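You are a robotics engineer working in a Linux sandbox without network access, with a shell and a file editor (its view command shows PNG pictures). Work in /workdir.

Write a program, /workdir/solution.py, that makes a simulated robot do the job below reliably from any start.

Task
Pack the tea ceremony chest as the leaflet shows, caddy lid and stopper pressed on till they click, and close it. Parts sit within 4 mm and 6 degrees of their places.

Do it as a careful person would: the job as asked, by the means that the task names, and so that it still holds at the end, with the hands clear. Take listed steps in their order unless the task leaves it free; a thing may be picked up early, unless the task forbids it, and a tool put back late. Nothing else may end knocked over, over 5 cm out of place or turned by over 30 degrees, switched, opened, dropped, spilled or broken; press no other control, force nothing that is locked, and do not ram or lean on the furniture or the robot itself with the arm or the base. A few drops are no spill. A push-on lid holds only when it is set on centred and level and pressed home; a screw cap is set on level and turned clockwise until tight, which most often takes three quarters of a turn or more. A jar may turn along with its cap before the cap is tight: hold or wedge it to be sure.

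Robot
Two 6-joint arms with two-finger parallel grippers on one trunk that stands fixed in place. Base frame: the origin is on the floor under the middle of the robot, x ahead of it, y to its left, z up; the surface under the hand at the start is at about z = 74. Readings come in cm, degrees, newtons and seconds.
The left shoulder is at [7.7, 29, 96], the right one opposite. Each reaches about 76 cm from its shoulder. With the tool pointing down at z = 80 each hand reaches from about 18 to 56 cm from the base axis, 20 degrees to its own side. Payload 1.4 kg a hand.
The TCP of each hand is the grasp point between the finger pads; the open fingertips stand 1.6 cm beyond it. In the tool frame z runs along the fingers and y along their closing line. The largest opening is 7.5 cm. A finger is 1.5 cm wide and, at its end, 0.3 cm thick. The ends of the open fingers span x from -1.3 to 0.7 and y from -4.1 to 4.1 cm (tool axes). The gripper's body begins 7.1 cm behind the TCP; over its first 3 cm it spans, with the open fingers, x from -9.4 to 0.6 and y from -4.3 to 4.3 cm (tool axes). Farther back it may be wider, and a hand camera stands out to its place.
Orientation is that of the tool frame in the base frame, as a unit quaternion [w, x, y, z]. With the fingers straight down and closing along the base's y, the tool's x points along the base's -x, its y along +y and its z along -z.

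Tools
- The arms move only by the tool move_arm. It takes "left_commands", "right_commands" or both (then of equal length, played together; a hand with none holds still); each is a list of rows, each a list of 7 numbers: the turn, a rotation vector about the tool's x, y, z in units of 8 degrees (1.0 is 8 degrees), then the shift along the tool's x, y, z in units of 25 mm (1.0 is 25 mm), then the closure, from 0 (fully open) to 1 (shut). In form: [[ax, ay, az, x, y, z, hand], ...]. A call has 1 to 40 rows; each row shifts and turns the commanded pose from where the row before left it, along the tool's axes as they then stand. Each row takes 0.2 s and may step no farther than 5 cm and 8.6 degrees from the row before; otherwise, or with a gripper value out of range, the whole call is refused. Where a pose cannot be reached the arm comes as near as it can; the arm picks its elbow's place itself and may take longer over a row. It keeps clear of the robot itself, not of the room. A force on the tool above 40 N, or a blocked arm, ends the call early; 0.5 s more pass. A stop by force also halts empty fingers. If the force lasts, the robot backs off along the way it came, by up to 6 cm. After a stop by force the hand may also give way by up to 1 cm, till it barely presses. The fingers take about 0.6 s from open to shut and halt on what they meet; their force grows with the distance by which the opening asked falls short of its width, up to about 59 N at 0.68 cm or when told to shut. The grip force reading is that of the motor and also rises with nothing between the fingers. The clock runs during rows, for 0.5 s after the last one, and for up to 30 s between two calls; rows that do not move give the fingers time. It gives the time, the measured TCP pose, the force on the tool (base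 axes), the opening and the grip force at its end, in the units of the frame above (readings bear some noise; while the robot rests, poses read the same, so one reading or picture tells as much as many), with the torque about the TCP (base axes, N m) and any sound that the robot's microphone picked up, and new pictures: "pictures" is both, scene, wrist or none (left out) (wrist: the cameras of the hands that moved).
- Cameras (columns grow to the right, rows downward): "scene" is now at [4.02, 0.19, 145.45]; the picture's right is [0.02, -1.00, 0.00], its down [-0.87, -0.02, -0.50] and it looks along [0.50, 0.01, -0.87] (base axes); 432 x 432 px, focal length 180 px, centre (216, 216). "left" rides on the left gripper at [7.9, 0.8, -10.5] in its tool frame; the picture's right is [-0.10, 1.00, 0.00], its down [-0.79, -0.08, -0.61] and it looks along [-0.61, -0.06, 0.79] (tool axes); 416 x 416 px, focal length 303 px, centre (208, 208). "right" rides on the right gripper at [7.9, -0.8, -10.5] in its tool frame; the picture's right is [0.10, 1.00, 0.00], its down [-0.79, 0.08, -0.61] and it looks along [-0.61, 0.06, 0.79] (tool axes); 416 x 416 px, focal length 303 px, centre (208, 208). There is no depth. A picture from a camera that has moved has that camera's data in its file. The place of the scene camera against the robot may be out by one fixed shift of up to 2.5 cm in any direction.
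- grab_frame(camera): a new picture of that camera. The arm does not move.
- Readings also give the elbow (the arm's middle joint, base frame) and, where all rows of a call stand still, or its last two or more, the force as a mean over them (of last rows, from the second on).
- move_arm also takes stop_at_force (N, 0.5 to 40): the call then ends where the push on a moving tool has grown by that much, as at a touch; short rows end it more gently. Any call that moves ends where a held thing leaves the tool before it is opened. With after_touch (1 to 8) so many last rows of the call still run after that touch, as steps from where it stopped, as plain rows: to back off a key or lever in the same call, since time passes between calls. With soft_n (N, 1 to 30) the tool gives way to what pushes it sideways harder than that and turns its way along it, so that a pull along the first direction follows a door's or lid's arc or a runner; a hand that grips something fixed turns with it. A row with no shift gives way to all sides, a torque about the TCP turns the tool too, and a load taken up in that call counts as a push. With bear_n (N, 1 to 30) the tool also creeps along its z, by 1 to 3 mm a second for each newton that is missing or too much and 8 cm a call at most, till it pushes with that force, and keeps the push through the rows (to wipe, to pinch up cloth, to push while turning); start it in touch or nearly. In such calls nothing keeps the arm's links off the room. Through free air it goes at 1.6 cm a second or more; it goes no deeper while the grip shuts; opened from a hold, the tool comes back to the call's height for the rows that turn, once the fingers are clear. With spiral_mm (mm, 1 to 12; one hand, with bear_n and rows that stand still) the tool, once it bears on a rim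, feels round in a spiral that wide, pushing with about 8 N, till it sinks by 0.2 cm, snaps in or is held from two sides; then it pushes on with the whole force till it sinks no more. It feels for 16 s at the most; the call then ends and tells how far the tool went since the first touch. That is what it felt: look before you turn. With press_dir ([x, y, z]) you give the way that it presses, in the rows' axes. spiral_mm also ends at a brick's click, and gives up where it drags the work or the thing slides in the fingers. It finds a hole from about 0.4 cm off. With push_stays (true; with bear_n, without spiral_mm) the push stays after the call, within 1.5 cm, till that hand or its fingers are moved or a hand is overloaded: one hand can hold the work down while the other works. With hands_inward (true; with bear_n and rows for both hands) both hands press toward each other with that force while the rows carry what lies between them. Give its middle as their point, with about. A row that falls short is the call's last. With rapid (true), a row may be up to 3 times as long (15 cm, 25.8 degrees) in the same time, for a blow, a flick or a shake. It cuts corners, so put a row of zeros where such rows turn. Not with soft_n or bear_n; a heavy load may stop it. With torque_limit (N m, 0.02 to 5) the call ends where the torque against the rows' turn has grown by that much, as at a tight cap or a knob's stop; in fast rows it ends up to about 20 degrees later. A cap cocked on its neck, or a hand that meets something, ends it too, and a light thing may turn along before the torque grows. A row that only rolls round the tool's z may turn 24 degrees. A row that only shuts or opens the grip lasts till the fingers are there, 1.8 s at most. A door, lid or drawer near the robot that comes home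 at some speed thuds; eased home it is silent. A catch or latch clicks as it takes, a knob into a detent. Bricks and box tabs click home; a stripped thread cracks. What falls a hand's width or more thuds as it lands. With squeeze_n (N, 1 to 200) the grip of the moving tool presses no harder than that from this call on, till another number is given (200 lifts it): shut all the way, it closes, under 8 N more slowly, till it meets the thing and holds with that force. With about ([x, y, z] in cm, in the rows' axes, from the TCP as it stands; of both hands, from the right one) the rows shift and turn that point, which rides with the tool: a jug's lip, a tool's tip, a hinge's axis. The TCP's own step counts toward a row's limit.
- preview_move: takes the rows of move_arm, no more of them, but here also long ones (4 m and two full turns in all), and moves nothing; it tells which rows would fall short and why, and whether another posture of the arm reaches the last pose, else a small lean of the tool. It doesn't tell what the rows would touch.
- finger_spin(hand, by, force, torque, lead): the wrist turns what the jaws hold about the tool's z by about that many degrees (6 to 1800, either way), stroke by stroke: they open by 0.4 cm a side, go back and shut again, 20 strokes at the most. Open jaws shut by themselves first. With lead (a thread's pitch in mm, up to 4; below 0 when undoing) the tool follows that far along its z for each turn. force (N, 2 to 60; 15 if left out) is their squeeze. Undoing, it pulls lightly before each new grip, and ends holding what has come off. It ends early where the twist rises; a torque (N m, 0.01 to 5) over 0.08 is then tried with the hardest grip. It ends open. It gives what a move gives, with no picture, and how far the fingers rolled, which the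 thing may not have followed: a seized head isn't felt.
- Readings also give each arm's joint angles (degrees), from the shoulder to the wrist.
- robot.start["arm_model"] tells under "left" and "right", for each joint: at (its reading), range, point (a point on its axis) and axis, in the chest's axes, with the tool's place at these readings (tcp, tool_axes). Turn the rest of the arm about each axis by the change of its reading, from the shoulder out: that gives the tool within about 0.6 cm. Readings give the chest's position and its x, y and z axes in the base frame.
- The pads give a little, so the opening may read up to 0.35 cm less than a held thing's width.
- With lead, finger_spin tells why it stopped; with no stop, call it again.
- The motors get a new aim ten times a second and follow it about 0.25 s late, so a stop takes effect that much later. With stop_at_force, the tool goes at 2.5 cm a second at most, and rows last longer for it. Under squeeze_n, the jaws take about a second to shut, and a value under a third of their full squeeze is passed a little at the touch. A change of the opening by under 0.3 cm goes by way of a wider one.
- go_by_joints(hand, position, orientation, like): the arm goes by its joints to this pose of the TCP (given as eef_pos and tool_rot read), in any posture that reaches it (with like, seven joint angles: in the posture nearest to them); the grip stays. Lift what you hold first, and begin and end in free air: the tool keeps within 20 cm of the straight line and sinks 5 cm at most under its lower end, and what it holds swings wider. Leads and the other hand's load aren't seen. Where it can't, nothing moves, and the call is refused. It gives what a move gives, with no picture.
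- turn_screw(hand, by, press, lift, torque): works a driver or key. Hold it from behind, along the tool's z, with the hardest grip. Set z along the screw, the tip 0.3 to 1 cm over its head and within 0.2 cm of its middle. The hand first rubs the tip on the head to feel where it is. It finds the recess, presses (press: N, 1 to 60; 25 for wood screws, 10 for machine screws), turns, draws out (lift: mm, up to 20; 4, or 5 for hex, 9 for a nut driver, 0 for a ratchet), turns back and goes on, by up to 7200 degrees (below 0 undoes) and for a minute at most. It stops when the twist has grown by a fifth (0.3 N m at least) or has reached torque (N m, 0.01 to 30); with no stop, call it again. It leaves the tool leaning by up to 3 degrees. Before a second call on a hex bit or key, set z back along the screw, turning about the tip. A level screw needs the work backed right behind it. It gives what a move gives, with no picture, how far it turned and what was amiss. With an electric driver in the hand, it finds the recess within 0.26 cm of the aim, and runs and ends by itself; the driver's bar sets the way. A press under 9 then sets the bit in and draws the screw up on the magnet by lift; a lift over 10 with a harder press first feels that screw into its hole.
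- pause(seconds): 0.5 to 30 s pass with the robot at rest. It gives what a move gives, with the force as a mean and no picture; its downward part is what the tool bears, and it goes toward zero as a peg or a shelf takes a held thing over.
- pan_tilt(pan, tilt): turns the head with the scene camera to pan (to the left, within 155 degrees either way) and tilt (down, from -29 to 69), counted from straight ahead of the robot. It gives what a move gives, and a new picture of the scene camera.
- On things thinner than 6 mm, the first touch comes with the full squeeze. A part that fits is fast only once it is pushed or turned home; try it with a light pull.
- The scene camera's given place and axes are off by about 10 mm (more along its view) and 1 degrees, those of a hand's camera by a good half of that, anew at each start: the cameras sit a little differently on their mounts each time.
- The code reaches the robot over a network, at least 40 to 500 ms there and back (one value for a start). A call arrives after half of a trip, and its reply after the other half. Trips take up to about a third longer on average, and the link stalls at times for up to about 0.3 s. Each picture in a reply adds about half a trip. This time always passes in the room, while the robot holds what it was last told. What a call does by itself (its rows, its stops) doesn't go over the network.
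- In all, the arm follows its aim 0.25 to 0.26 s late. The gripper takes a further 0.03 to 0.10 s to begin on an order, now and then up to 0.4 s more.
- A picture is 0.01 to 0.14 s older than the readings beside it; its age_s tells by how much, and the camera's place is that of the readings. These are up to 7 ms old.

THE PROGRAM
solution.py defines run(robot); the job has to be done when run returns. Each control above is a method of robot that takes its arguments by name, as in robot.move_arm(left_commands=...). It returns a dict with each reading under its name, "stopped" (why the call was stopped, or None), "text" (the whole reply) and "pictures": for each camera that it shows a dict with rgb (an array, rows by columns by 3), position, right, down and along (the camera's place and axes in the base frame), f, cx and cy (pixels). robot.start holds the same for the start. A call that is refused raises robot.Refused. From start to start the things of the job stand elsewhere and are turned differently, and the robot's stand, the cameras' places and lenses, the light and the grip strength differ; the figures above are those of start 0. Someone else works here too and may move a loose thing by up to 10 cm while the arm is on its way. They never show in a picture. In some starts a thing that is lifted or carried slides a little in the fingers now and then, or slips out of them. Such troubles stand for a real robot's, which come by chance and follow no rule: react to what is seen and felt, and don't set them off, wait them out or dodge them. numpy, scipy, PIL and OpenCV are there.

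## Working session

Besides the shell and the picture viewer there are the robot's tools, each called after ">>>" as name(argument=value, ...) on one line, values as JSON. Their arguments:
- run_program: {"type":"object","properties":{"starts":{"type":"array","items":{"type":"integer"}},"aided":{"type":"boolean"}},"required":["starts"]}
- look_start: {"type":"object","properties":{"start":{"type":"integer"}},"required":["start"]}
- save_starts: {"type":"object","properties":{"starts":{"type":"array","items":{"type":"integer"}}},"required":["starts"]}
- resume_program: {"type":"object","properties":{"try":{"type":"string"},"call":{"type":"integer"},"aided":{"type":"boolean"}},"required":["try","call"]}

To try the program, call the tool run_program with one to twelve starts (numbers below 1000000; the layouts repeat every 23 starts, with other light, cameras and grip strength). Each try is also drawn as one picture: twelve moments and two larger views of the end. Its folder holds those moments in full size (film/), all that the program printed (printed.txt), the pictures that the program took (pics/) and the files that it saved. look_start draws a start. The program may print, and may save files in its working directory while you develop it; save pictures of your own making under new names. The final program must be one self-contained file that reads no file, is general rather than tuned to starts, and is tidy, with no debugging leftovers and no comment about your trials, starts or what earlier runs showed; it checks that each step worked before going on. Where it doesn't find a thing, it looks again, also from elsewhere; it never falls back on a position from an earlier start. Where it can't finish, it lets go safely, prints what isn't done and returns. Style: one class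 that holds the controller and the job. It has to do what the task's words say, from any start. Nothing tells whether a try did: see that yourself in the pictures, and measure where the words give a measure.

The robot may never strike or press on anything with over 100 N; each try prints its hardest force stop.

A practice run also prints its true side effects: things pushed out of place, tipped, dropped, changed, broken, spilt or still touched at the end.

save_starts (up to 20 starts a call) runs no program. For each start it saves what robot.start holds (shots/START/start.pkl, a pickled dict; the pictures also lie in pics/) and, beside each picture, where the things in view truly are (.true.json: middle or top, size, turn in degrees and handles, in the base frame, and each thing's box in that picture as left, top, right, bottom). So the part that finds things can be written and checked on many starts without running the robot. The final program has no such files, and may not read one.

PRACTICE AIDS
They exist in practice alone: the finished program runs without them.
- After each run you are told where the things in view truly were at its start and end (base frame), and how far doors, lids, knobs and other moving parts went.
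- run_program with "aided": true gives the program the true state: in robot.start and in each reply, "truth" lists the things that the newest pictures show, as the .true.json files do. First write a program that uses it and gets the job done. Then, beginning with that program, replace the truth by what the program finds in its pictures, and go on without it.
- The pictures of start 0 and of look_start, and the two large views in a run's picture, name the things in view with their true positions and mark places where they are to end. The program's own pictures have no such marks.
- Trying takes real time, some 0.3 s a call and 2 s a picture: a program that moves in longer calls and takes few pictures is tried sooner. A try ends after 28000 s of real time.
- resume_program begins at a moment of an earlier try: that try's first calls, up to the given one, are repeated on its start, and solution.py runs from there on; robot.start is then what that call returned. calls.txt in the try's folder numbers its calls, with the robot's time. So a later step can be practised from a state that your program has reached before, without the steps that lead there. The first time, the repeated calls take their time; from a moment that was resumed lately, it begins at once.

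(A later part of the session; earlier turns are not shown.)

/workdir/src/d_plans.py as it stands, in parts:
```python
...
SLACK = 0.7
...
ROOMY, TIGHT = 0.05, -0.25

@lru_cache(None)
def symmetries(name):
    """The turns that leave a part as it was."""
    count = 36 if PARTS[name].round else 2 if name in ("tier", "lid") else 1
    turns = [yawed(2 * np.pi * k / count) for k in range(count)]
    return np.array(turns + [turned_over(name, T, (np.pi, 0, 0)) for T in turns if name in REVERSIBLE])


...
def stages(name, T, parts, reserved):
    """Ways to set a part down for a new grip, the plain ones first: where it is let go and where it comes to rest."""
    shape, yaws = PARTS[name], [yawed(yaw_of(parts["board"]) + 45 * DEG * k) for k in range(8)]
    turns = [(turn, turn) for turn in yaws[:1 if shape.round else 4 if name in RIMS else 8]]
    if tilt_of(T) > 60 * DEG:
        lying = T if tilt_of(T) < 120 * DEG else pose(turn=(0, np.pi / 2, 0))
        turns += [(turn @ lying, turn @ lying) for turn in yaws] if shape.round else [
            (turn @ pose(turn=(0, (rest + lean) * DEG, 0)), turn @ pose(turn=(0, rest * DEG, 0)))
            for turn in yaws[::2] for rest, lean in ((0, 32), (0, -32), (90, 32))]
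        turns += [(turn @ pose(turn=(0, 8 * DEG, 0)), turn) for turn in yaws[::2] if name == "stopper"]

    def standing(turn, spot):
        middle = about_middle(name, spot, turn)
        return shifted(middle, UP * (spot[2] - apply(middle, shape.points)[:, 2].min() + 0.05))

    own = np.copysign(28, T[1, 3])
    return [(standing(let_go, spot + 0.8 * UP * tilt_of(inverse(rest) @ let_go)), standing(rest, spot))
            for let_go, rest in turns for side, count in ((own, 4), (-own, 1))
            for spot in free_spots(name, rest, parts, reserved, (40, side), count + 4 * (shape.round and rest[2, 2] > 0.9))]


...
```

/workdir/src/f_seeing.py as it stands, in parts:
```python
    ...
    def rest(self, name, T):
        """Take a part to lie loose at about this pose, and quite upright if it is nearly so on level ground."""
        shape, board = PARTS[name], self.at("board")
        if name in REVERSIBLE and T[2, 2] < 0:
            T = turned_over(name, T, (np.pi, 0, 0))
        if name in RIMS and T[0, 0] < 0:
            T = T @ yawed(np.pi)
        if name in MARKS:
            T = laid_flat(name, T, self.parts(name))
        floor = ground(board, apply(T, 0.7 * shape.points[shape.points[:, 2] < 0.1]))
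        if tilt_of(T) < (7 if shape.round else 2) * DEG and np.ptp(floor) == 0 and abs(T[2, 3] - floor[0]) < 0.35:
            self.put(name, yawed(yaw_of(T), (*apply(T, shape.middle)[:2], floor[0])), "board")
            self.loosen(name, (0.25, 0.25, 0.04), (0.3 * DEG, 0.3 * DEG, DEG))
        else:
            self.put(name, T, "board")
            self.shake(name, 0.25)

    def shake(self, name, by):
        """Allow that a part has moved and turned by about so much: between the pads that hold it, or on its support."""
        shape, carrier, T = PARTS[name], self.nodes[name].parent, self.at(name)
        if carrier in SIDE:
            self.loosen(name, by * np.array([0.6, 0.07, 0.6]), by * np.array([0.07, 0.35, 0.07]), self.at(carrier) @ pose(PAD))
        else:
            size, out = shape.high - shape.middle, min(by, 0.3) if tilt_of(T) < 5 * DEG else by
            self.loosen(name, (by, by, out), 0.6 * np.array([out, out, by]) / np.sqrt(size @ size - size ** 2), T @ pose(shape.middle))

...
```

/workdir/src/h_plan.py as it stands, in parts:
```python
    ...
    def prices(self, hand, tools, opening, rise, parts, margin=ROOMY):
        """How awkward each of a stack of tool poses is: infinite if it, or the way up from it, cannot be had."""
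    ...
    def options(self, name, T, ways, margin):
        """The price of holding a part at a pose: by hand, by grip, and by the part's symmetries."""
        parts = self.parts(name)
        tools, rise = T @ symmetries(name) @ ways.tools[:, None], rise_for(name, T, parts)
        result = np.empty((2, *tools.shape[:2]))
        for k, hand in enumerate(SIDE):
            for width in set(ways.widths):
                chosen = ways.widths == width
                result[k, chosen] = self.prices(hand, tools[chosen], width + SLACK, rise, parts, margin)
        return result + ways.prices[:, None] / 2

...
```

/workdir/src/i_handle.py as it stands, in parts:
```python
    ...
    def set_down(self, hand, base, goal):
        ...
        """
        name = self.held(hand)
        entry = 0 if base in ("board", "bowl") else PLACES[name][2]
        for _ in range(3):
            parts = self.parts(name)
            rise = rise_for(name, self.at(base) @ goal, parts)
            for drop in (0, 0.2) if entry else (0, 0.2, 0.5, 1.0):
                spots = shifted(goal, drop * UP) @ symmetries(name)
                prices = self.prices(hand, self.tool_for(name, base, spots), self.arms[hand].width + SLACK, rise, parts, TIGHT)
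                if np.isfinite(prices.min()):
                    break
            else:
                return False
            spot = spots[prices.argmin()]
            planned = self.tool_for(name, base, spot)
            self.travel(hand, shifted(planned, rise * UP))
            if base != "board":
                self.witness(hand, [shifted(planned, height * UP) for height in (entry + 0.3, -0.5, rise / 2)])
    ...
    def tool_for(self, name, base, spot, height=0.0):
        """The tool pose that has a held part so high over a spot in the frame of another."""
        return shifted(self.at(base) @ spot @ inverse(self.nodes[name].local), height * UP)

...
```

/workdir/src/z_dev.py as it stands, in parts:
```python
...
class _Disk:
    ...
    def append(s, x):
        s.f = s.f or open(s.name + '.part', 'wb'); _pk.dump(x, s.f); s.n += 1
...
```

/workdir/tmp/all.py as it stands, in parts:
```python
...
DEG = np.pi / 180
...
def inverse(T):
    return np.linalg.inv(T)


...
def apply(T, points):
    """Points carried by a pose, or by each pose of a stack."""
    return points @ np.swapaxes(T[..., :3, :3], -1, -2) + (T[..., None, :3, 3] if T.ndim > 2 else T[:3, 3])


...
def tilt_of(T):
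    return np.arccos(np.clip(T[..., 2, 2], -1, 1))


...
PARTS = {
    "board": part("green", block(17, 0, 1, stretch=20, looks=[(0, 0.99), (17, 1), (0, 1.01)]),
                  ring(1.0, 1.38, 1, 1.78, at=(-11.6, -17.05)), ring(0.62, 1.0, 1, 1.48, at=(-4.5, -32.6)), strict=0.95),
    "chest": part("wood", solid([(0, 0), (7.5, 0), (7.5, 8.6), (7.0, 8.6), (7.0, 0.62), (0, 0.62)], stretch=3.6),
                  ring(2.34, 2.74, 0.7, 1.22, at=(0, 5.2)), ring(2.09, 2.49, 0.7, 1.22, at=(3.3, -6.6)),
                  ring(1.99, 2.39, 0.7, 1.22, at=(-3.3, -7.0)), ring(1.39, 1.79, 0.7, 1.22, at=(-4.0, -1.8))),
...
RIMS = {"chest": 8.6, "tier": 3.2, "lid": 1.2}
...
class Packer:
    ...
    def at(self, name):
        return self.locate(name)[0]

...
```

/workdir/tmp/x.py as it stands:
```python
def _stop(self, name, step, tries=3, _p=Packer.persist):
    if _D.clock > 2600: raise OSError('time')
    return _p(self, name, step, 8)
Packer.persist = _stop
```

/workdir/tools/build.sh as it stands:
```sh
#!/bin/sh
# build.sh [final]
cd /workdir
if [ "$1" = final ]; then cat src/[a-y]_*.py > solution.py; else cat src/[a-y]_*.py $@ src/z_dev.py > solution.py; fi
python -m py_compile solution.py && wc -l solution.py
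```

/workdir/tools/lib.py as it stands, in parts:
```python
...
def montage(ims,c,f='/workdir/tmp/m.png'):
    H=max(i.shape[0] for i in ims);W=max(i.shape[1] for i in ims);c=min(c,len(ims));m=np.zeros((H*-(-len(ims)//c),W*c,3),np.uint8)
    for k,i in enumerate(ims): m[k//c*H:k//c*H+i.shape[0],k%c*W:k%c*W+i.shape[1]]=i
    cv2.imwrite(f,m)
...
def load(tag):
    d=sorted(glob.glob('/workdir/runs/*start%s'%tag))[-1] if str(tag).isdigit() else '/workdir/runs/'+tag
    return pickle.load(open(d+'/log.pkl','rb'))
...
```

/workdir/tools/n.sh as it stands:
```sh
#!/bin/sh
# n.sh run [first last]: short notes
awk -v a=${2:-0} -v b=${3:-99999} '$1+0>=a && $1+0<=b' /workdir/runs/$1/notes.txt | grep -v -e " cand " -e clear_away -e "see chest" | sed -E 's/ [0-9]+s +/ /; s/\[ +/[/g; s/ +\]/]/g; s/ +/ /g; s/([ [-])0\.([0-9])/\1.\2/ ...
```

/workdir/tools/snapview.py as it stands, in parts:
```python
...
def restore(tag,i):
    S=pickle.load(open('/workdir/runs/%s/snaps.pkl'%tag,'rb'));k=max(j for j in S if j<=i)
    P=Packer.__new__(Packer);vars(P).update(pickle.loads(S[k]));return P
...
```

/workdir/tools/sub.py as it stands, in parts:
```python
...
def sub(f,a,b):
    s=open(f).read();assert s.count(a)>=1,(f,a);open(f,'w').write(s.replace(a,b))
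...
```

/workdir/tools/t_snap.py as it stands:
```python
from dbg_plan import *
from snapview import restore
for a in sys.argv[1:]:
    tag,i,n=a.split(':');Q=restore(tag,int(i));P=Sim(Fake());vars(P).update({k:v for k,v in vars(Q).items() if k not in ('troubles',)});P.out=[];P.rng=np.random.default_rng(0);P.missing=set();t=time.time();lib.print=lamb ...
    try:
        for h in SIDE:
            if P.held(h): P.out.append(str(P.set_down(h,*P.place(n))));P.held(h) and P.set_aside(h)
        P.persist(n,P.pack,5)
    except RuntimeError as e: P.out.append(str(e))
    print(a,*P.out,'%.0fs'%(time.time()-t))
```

```bash
cd /workdir/src; PYTHONPATH=../tools python - <<'E'
from sub import *
sub('d_plans.py','''@lru_cache(None)
def grips(name, sliding):''','''def turn_prices(name):
    """A price for each of a part's symmetries: a box is turned end for end only where nothing else will do."""
    return 2.0 * (name in RIMS) * np.arange(len(symmetries(name)))


@lru_cache(None)
def grips(name, sliding):''')
sub('d_plans.py',"turns = [(turn, turn) for turn in yaws[:1 if shape.round else 4 if name in RIMS else 8]]","turns = [(turn, turn) for turn in (yaws[:1] if shape.round else yaws[:3] + yaws[-1:] if name in RIMS else yaws)]")
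sub('h_plan.py',"return result + ways.prices[:, None] / 2","return result + ways.prices[:, None] / 2 + turn_prices(name)")
sub('i_handle.py',"""                prices = self.prices(hand, self.tool_for(name, base, spots), self.arms[hand].width + SLACK, rise, parts, TIGHT)
""","""                prices = turn_prices(name) + self.prices(hand, self.tool_for(name, base, spots),
                                                         self.arms[hand].width + SLACK, rise, parts, TIGHT)
""")
sub('f_seeing.py',"if name in RIMS and T[0, 0] < 0:","if name in RIMS and T[0, 0] < -0.2:")
sub('f_seeing.py',"""            size, out = shape.high - shape.middle, min(by, 0.3) if tilt_of(T) < 5 * DEG else by
""","""            size = shape.high - shape.middle
            out = by if tilt_of(T) > 5 * DEG else min(by, 0.05 if name == self.box else 0.3)
""")
E
cd ../tools; cat t_plan.py | head -60; cat dbg_plan.py | head -70
```

```text
from lib import *
import lib,layouts,io,contextlib
class Fake:
    class Refused(Exception): pass
    def __init__(s): s.start=pickle.load(open('/workdir/shots/0/start.pkl','rb'))
def world(s):
    tr={SH[n]:t for n,t in layouts.truth(s).items() if n in SH};W={};b=tr['board']
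    if 'holder' not in tr: tr['holder']=dict(centre=[64,25,76],tilt=0,yaw=0,foot_top_z=[74])
    if 'tube' not in tr: tr['tube']=dict(centre=[57.1,-27.5,77],tilt=0,yaw=0,foot_top_z=[75])
    for n in PARTS:
        t=tr[n];T=tpose(n,t)
        if t['tilt']:
            if not PARTS[n].round: c=[about_middle(n,A(t['centre']),yawed((t['yaw']+90)*DEG)@pose(turn=t['tilt']*DEG*A([np.sin(a),np.cos(a),0]))) for a in np.arange(0,360,3)*DEG]
            elif t['tilt']>60: c=[about_middle(n,A(t['centre']),yawed((t['yaw']%180-90)*DEG)@pose(turn=(0,t['tilt']*DEG,0)))]
            else: c=[about_middle(n,A(t['centre']),yawed(a)@pose(turn=(0,t['tilt']*DEG,0))) for a in np.arange(0,360,10)*DEG]
            T=max(c,key=lambda T:clearance(apply(T,PARTS[n].points),{'board':W['board']}).min())
        W[n]=T
    return W
class Sim(Packer):
    rows=0;worst=(9,'')
    def survey(s):
        for h in SIDE: s.anchor(h);s.put(h+' base',pose((s.rng.normal()*.9,0,0))@s.at(h+' base'));s.arms[h].errors[0]=s.rng.normal(size=6)*STRAIN_DOUBT[0]
        for n,T in s.W.items(): s.put(n,T,None if n=='board' else 'board')
    def anchor(s,h): s.arms[h].lost=False
    def look(s,*h): s.rows+=3*len(h);return []
    def confirm(s,*a): return True
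    def press_on(s,n): s.clicks+=1;return True
    def insert(s,h,b,spot,e): s.line(h,s.tool_for(s.held(h),b,spot))
    def search(s,n): s.missing.discard(n);n in MARKS or s.out.append('SEARCH')
    def rake(s,n):
        s.out.append('RAKE');s.quiet=1;Packer.rake(s,n);s.quiet=0;T=s.at(n);s.put(n,shifted(T,-5*unit((T[:3,3]-shoulder('right'))*[1,1,0])),'board');return False
    quiet=0
    def follow(s,paths,free=True,rest=0,**o):
        for h,p in paths.items():
            s.rows+=len(p)+5;n=s.held(h)
            T=A([s.at(h+' base')@forward(h,q+(strains(h,q,np.zeros(6))*s.arms[h].errors[:4]).sum(0))[0] for q in p]);g=gaps(T,hand_balls(s.state.opening[h]),s.parts(n)).min()
            if g<-.12 and not s.quiet: s.out.append('HIT%.1f'%g)
            if n and not s.quiet:
                g=clearance(apply(T@s.nodes[n].local,PARTS[n].points),s.parts(n,*s.contents(n))).min()
                if g<-.2: s.out.append('PHIT%.1f'%g)
            a=s.arm_gap(h,p[::2])
            if a<2: s.out.append('ARM%.1f'%a)
            s.state.q[h]=p[-1];s.state.strains[h]=strains(h,p[-1],np.zeros(6))
            if not n: s.state.opening[h]=s.arms[h].opening
    def send(s,c,**o): s.rows+=6;return {}
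    def set_opening(s,h,o): s.rows+=10;s.arms[h].opening=o;s.state.opening[h]=o or s.w
    def pick(s,n,plan):
        s.w=plan.width;G=plan.tool;T=s.at(n)@G
        s.out.append('%s%s:%.1f/%.0f'%(plan.hand[0].upper(),n[:4],apply(G,PAD)[2],np.arctan2(-G[2,0],-G[2,2])/DEG)+('' if plan.last else '>'));return Packer.pick(s,n,plan)
    def watch(s,*a,**k):
        r=Packer.watch(s,*a,**k)
        if not r: s.out.append('NOWATCH')
        return r
def one(a):
    a,*flip=str(a).split(':');a=int(a);P=Sim(Fake());P.W=world(a%23)
    for n in flip: T=P.W[n];P.W[n]=turned_over(n,T,(np.pi,0,0))
    P.rng=np.random.default_rng(a);P.out=[];t=time.time();lib.print=lambda *x:P.out.append('\n   !'+' '.join(map(str,x)))
    try: P.work()
    except Exception as e:
        import traceback;P.out.append('\n   FAIL '+(str(e) if isinstance(e,RuntimeError) else traceback.format_exc()[-700:]))
from t_plan import *
def upto(a,name):
    P=Sim(Fake());P.W=world(a%23);P.rng=np.random.default_rng(a);P.out=[];f=P.pack
    def pack(n):
        if n==name and (n!='tube' or P.chest_left_at.any()): raise StopIteration
        if n==name:
            if P.draw_near('chest'): raise StopIteration
            return False
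        return f(n)
    P.pack=pack;P.witness=lambda *a:0
    try: P.work()
    except StopIteration: pass
    return P
def desc(W,k): G=W.tools[k];return '%.1f/%.0f'%(apply(G,PAD)[2],np.arctan2(-G[2,0],-G[2,2])/DEG)
def show(P,n,T,lab,sl=False):
    W=grips(n,sl);o=P.options(n,T,W,ROOMY).min(-1)
    for h in (0,1): print(lab,'LR'[h],*['%s=%.1f'%(desc(W,k),o[h,k]) for k in np.flatnonzero(np.isfinite(o[h]))][:16])
if __name__=='__main__':
    for a in sys.argv[1:]:
        s,n=a.split(':');P=upto(int(s),n);b,sp=P.place(n);print('==',a,P.at(n)[:3,3],P.at(n)[:3,2],round(yaw_of(P.at(n))/DEG),'board',P.at('board')[:2,3])
        show(P,n,P.at(n),'here');show(P,n,P.at(b)@sp,'goal')
        print('near',{k:round(float(distance(k,T,apply(P.at(n),PARTS[n].points)).min()),1) for k,T in P.parts(n).items() if distance(k,T,apply(P.at(n),PARTS[n].points)).min()<6})
```

```bash
cd /workdir/tools; python t_snap.py 032_start62:553:tier 032_start68:643:tier; tail -8 t_plan.py; time python t_plan.py 2>&1 | sed -E 's/[LR](tube|bowl|hold|jar|stop|pad|whis|cadd|line|cap|fan|case):[-0-9./]+ //g' | cut -c1-220
```

```text
032_start62:553:tier Ltier:1.7/20 2s
032_start68:643:tier Ltier:1.7/15 1s
    except Exception as e:
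        import traceback;P.out.append('\n   FAIL '+(str(e) if isinstance(e,RuntimeError) else traceback.format_exc()[-700:]))
    o=[x for k,x in enumerate(P.out) if x not in P.out[max(0,k-3):k]]
    if 'brief' in os.environ: o=[x for k,x in enumerate(o) if ':' not in x or '>' in x or '!' in x or 'FAIL' in x or (k+1<len(o) and ':' not in o[k+1])]
    return '%d chest%s sim%.0fs cpu%.0fs '%(a,P.at('chest')[:2,3].round(),P.rows*.2,time.time()-t)+' '.join(o)
if __name__=='__main__':
    from multiprocessing import Pool
    for o in Pool(2).imap(one,sys.argv[1:] or range(23)): print(o,flush=True)
0 chest[39. -1.] sim600s cpu34s Llid:2.3/20 Lches:7.0/25 Ltier:1.7/15 Llid:2.3/20
1 chest[39. -1.] sim633s cpu35s Llid:2.3/20 Lches:7.0/25 Rpad:1.0/45> Ltier:1.7/15 Llid:2.3/20
2 chest[39. -1.] sim629s cpu39s Llid:2.3/25 Lches:7.0/25 Ltier:1.7/15 Lfan:0.8/55> HIT-0.6 HIT-0.5 Llid:2.3/25
3 chest[39. -0.] sim625s cpu35s Rlid:2.3/15 Lches:7.0/25 Ltier:1.7/15 Rlid:2.3/25
4 chest[40.  2.] sim597s cpu35s Llid:2.3/15 Lches:7.0/25 Ltier:1.7/15 Llid:2.3/20
5 chest[36.  7.] sim587s cpu32s Llid:2.3/15 Lches:7.0/25 Ltier:1.7/15 Llid:2.3/15
6 chest[39. -3.] sim622s cpu32s Llid:2.3/25 Rches:7.0/30 Rpad:1.0/50> Ltier:1.7/25 Llid:2.3/25
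7 chest[39. -1.] sim622s cpu35s Llid:2.3/15 Lches:7.0/25 Rpad:1.0/50> Ltier:1.7/15 Llid:2.3/20
8 chest[39. -2.] sim634s cpu38s Llid:2.3/25 Rches:7.0/25 Rtube:3.7/130> NOWATCH Ltier:1.7/25 Llid:2.3/25
9 chest[39. -2.] sim651s cpu50s Llid:2.3/20 Rches:7.0/25 Rstop:1.7/-50> Ltier:1.7/25 Llid:2.3/25
10 chest[40.  9.] sim645s cpu33s Llid:2.3/15 Lches:7.0/25 Rpad:1.0/45> Ltier:1.7/15 Llid:2.3/15
11 chest[39. -1.] sim602s cpu33s Llid:2.3/25 Lches:7.0/25 Ltier:1.7/15 Llid:2.3/25
12 chest[ 40. -12.] sim672s cpu44s Llid:2.3/30 Rches:7.0/25 Rtube:1.1/140> Rwhis:5.8/-55> Ltier:1.7/45 Llid:2.3/40
13 chest[39. -1.] sim600s cpu37s Llid:2.3/15 Lches:7.0/25 Ltier:1.7/15 Llid:2.3/20
14 chest[39. -6.] sim636s cpu43s Llid:2.3/25 Rches:7.0/25 Rtube:1.1/135> NOWATCH Ltier:1.7/35 Llid:2.3/25
15 chest[40.  4.] sim715s cpu57s Rlid:2.3/25 Lches:7.0/35 Rjar:4.8/60> Rwhis:1.1/135> Rwhis:5.8/70> HIT-0.1 Ltier:2.1/15 Ltier:1.7/15 Rlid:2.3/25
16 chest[39. -2.] sim649s cpu37s Llid:2.3/20 Rches:7.0/40 Ltier:2.1/15 Ltier:1.7/25 Lfan:1.1/0> Llid:2.3/25
17 chest[40.  4.] sim668s cpu43s Llid:2.3/15 Lches:7.0/25 Lhold:1.1/65> Lhold:2.4/55> Ltier:1.7/15 Llid:2.3/20
18 chest[39. -2.] sim621s cpu36s Llid:2.3/25 Rches:7.0/25 Ltier:1.7/25 Lcase:1.1/0> Llid:2.3/25
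19 chest[39. -1.] sim598s cpu34s Llid:2.3/15 Lches:7.0/25 Ltier:1.7/15 Llid:2.3/25
20 chest[39. -2.] sim661s cpu47s Llid:2.3/20 Lches:7.0/45 Rjar:2.0/135> Rjar:4.8/65> Ltier:1.7/25 Llid:2.3/25
21 chest[39. -2.] sim636s cpu35s Llid:2.3/20 Lches:7.0/45 Ltier:1.7/25 Lfan:1.1/5> Llid:2.3/25
22 chest[40.  5.] sim607s cpu33s Llid:2.3/25 Lches:7.0/35 Ltier:2.1/15 Ltier:1.7/15 Llid:2.3/25
real	7m28.642s
user	14m8.837s
sys	0m16.567s
```

```bash
cd /workdir; python -c "
from PIL import Image
im=Image.open('runs/032_start61/film.png');print(im.size)"; ls runs/032_start61/film
```

```text
(1280, 1000)
00_0s.png
01_29s.png
02_89s.png
03_154s.png
04_201s.png
05_253s.png
06_316s.png
07_395s.png
08_493s.png
09_681s.png
10_849s.png
11_1008s.png
```

View /workdir/runs/032_start69/film.png

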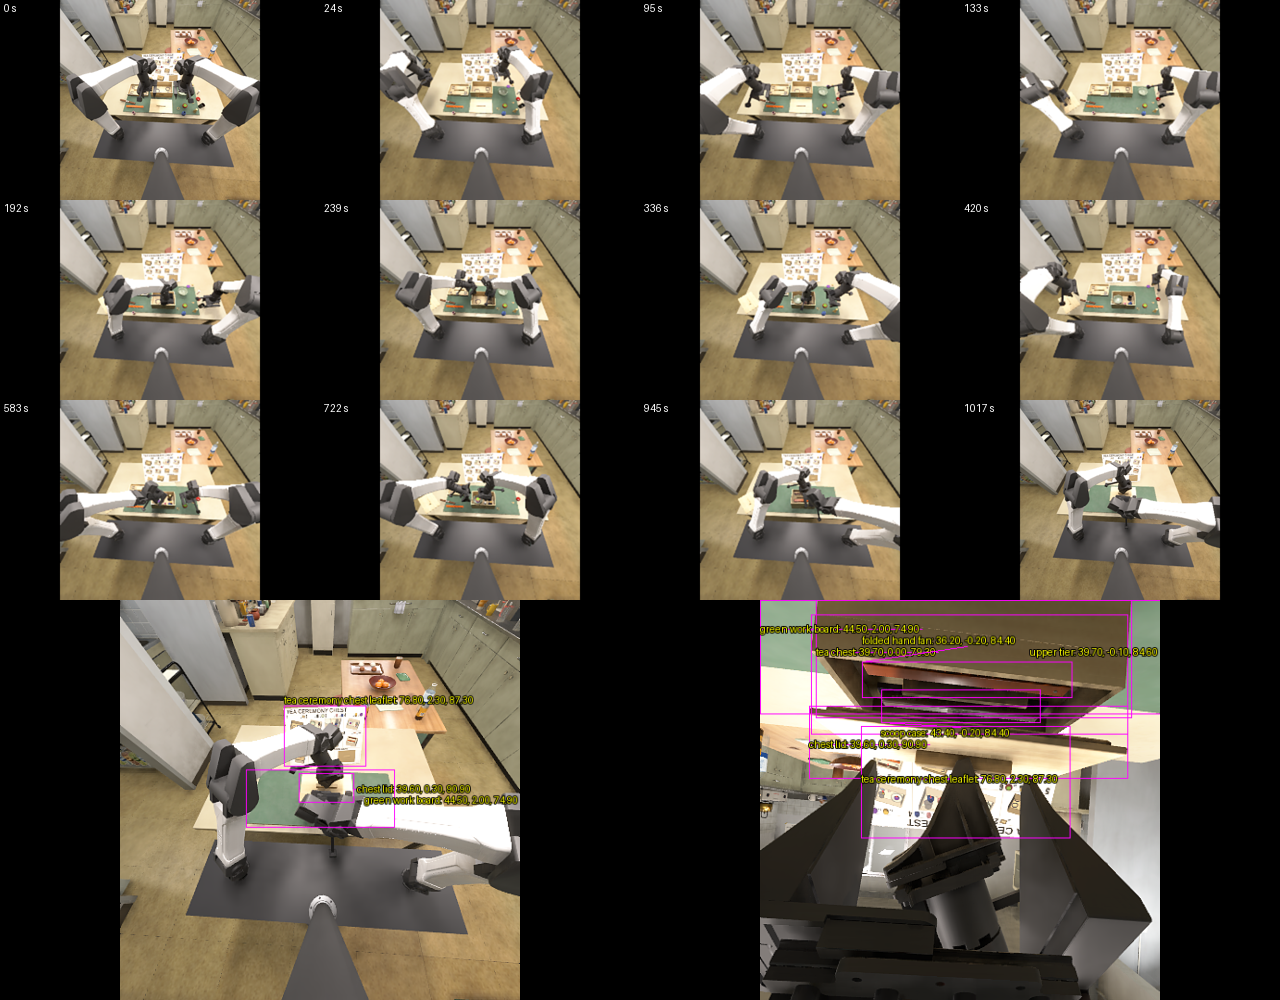

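```bash
cd /workdir/tools; ./n.sh 032_start58 366 400 | cut -c1-150; echo; ./n.sh 032_start62 416 445 | cut -c1-150;  echo; ./n.sh 032_start66 560 660 | grep -v -e settle -e @ | cut -c1-150; echo;  ./n.sh 032_start60 240 275 | cut -c1-150
```

```text
370 see pad True - r89/94 bel [-.21 -.06 .01] t0.5 TRUE [-.1 -.1 0.] t0
370 SITS pad True bel [-.21 -.06 .01] t0.5 TRUE [-.1 -.1 0.] t0
370 == whisk pack
370 pick whisk right h5.7 p70 stage at [39.36 -53.34 75.35] t94 TRUE [39.9, -56.9, 75.2] 95
373 see whisk True r69/74 r74/75 r72/77 
375 see whisk True r68/102 
380 settle 4 [-.16 -.14 .43]
383 settle 3 [.14 .08 .46]
383 ERR pick the whisk is blocked from this side

418 see caddy True l77/74 r83/181 bel [.11 .06 .02] t0.3 TRUE [.2 .1 .02] t0
418 SITS caddy True bel [.11 .06 .02] t0.3 TRUE [.2 .1 .02] t0
418 == linen pack
418 pick linen right h4.8 p25 last at [54.02 -46.57 74.] t0 TRUE [54.4, -46.5, 77.0] 0
421 see linen False r51/83 r54/80 
421 ERR pick the linen is not where it was
431 searched linen 9 [54.05 -46.46 74.] TRUE [54.4, -46.5, 77.0]
431 pick linen right h4.8 p25 last at [54.05 -46.46 74.] t0 TRUE [54.4, -46.5, 77.0] 0
434 see linen True r61/81 r60/81 r58/84 
436 see linen True r83/95 
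439 settle 2 [-.01 .02 .04]
440 picked linen True w 1.64
442 see linen True r89/64 

562 see caddy True l82/68 r79/196 bel [.09 .09 .01] t0.3 TRUE [.1 .1 .02] t0
562 SITS caddy True bel [.09 .09 .01] t0.3 TRUE [.1 .1 .02] t0
562 == linen pack
562 pick linen right h4.8 p65 stage at [51.14 -40.25 74.73] t88 TRUE [51.3, -43.5, 74.9] 90
565 see linen False r63/80 r65/79 
565 ERR pick the linen is not where it was
575 searched linen 9 [51.31 -40.32 74.74] TRUE [51.3, -43.5, 74.9]
575 pick linen right h1.2 p-115 stage at [51.31 -40.32 74.74] t89 TRUE [51.3, -43.5, 74.9] 90
578 see linen True r94/80 
580 see linen True r94/96 
585 picked linen True w 1.63
587 see linen True r96/73 
587 park left 15
588 park left 55
593 see linen True r65/71 r65/71 r65/73 
595 see linen True r67/71 r69/71 r71/72 
600 see linen True r59/71 r78/74 
600 pick linen left h4.8 p20 last at [35.32 29.51 75.19] t4 TRUE [36.2, 29.7, 78.0] 180
600 park right 15
604 see linen True l83/78 
606 see linen True l78/88 
609 picked linen True w 1.64
611 see linen True l86/55 
617 see holder True r65/19 l94/83 bel [-.02 .1 .07] t0.7 TRUE [-.13 .07 -.02] t0
617 see linen True r83/36 l91/55 bel [.16 .21 9.01] t1.2 TRUE [.3 .19 9.] t178
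620 see holder True r57/19 l91/75 bel [-.03 .1 .06] t0.4 TRUE [-.13 .07 -.02] t0
620 see linen True r76/35 l86/55 bel [-.06 -.04 4.49] t0.8 TRUE [-0. -.1 4.5] t177
624 see holder True r64/8 l91/77 bel [-.04 .11 .06] t0.2 TRUE [-.13 .07 -.02] t0
624 see linen True r56/34 l85/55 bel [.05 -.14 3.92] t1.0 TRUE [.1 -.2 3.9] t177
632 see linen True l88/41 r87/25 bel [-.08 .15 -.17] t1.1 TRUE [0. .1 0.] t180
632 SITS linen True bel [-.08 .15 -.17] t1.1 TRUE [0. .1 0.] t180
632 == cap pack
632 pick cap right h1.1 p15 last at [41.36 -46.68 74.04] t0 TRUE [41.5, -46.8, 75.0] 0
635 see cap False r59/126 r65/127 
635 ERR pick the cap is not where it was
645 searched cap 9 [41.34 -46.68 74.] TRUE [41.5, -46.8, 75.0]
645 pick cap right h1.1 p15 last at [41.34 -46.68 74.] t0 TRUE [41.5, -46.8, 75.0] 0
648 see cap True r61/122 r77/126 
650 see cap True r69/136 
656 picked cap True w 4.56
658 see cap True r78/108 
658 park left 15

242 see jar True l77/45 r80/76 bel [-.02 .02 -.02] t0.4 TRUE [-.08 .04 -.02] t0
242 SITS jar True bel [-.02 .02 -.02] t0.4 TRUE [-.08 .04 -.02] t0
242 == stopper pack
242 pick stopper right h1.8 p35 last at [65.3 -35.74 75.] t0 TRUE [65.6, -36.1, 76.1] 0
245 see stopper False r4/60 r10/59 
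245 ERR pick the stopper is not where it was
255 searched stopper 9 [58.22 -31.19 77.21] TRUE [58.7, -31.5, 76.1]
255 pick stopper right h1.1 p145 stage at [58.22 -31.19 77.21] t178 TRUE [58.7, -31.5, 76.1] 180
258 see stopper True r65/64 r64/66 r62/68 
260 see stopper True r71/67 
262 settle 1 [.04 .06 .02]
263 picked stopper True w 1.67
265 see stopper True r73/50 
265 park left 15
270 see stopper True r86/60 
272 see stopper True r82/60 
```

```bash
cd /workdir/tools; rm -f ../tmp/m.png; python - <<'E'
from lib import *
from snapview import restore
ims=[]
for tag,calls in (('032_start66',(604,606,565,578)),('032_start62',(434,436))):
    l=pickle.load(open('/workdir/runs/%s/log.pkl'%tag,'rb'))
    for i in calls:
        P=restore(tag,i);(h,pic),=l[i][2]['pictures'].items()
        p=apply(inverse(P.at(h+' camera')),apply(P.at('linen'),PARTS['linen'].middle));u=(p[:2]/p[2]*pic['f']+208).astype(int).clip(70,346)
        ims.append(cv2.resize(pic['rgb'][u[1]-70:u[1]+70,u[0]-70:u[0]+70,::-1],None,fx=3,fy=3,interpolation=cv2.INTER_CUBIC))
montage(ims,3)
E
```

```text
(no output)
```

View /workdir/tmp/m.png

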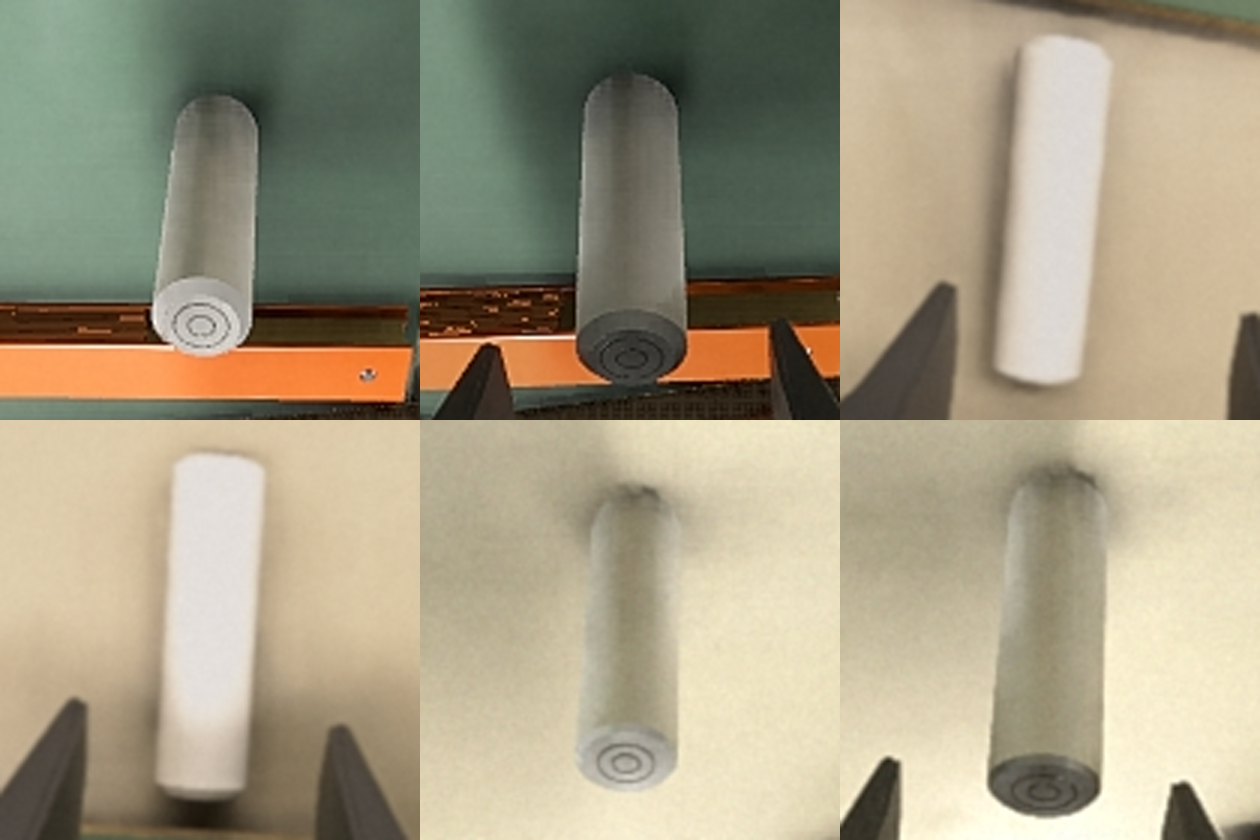

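```bash
cd /workdir; tools/build.sh tmp/x.py; rm -rf runs/0[01]*/pics runs/02[0-8]*/pics; df -h . | tail -1
```

```text
2438 solution.py
/dev/vda        252G   20G   62G  24% /
```

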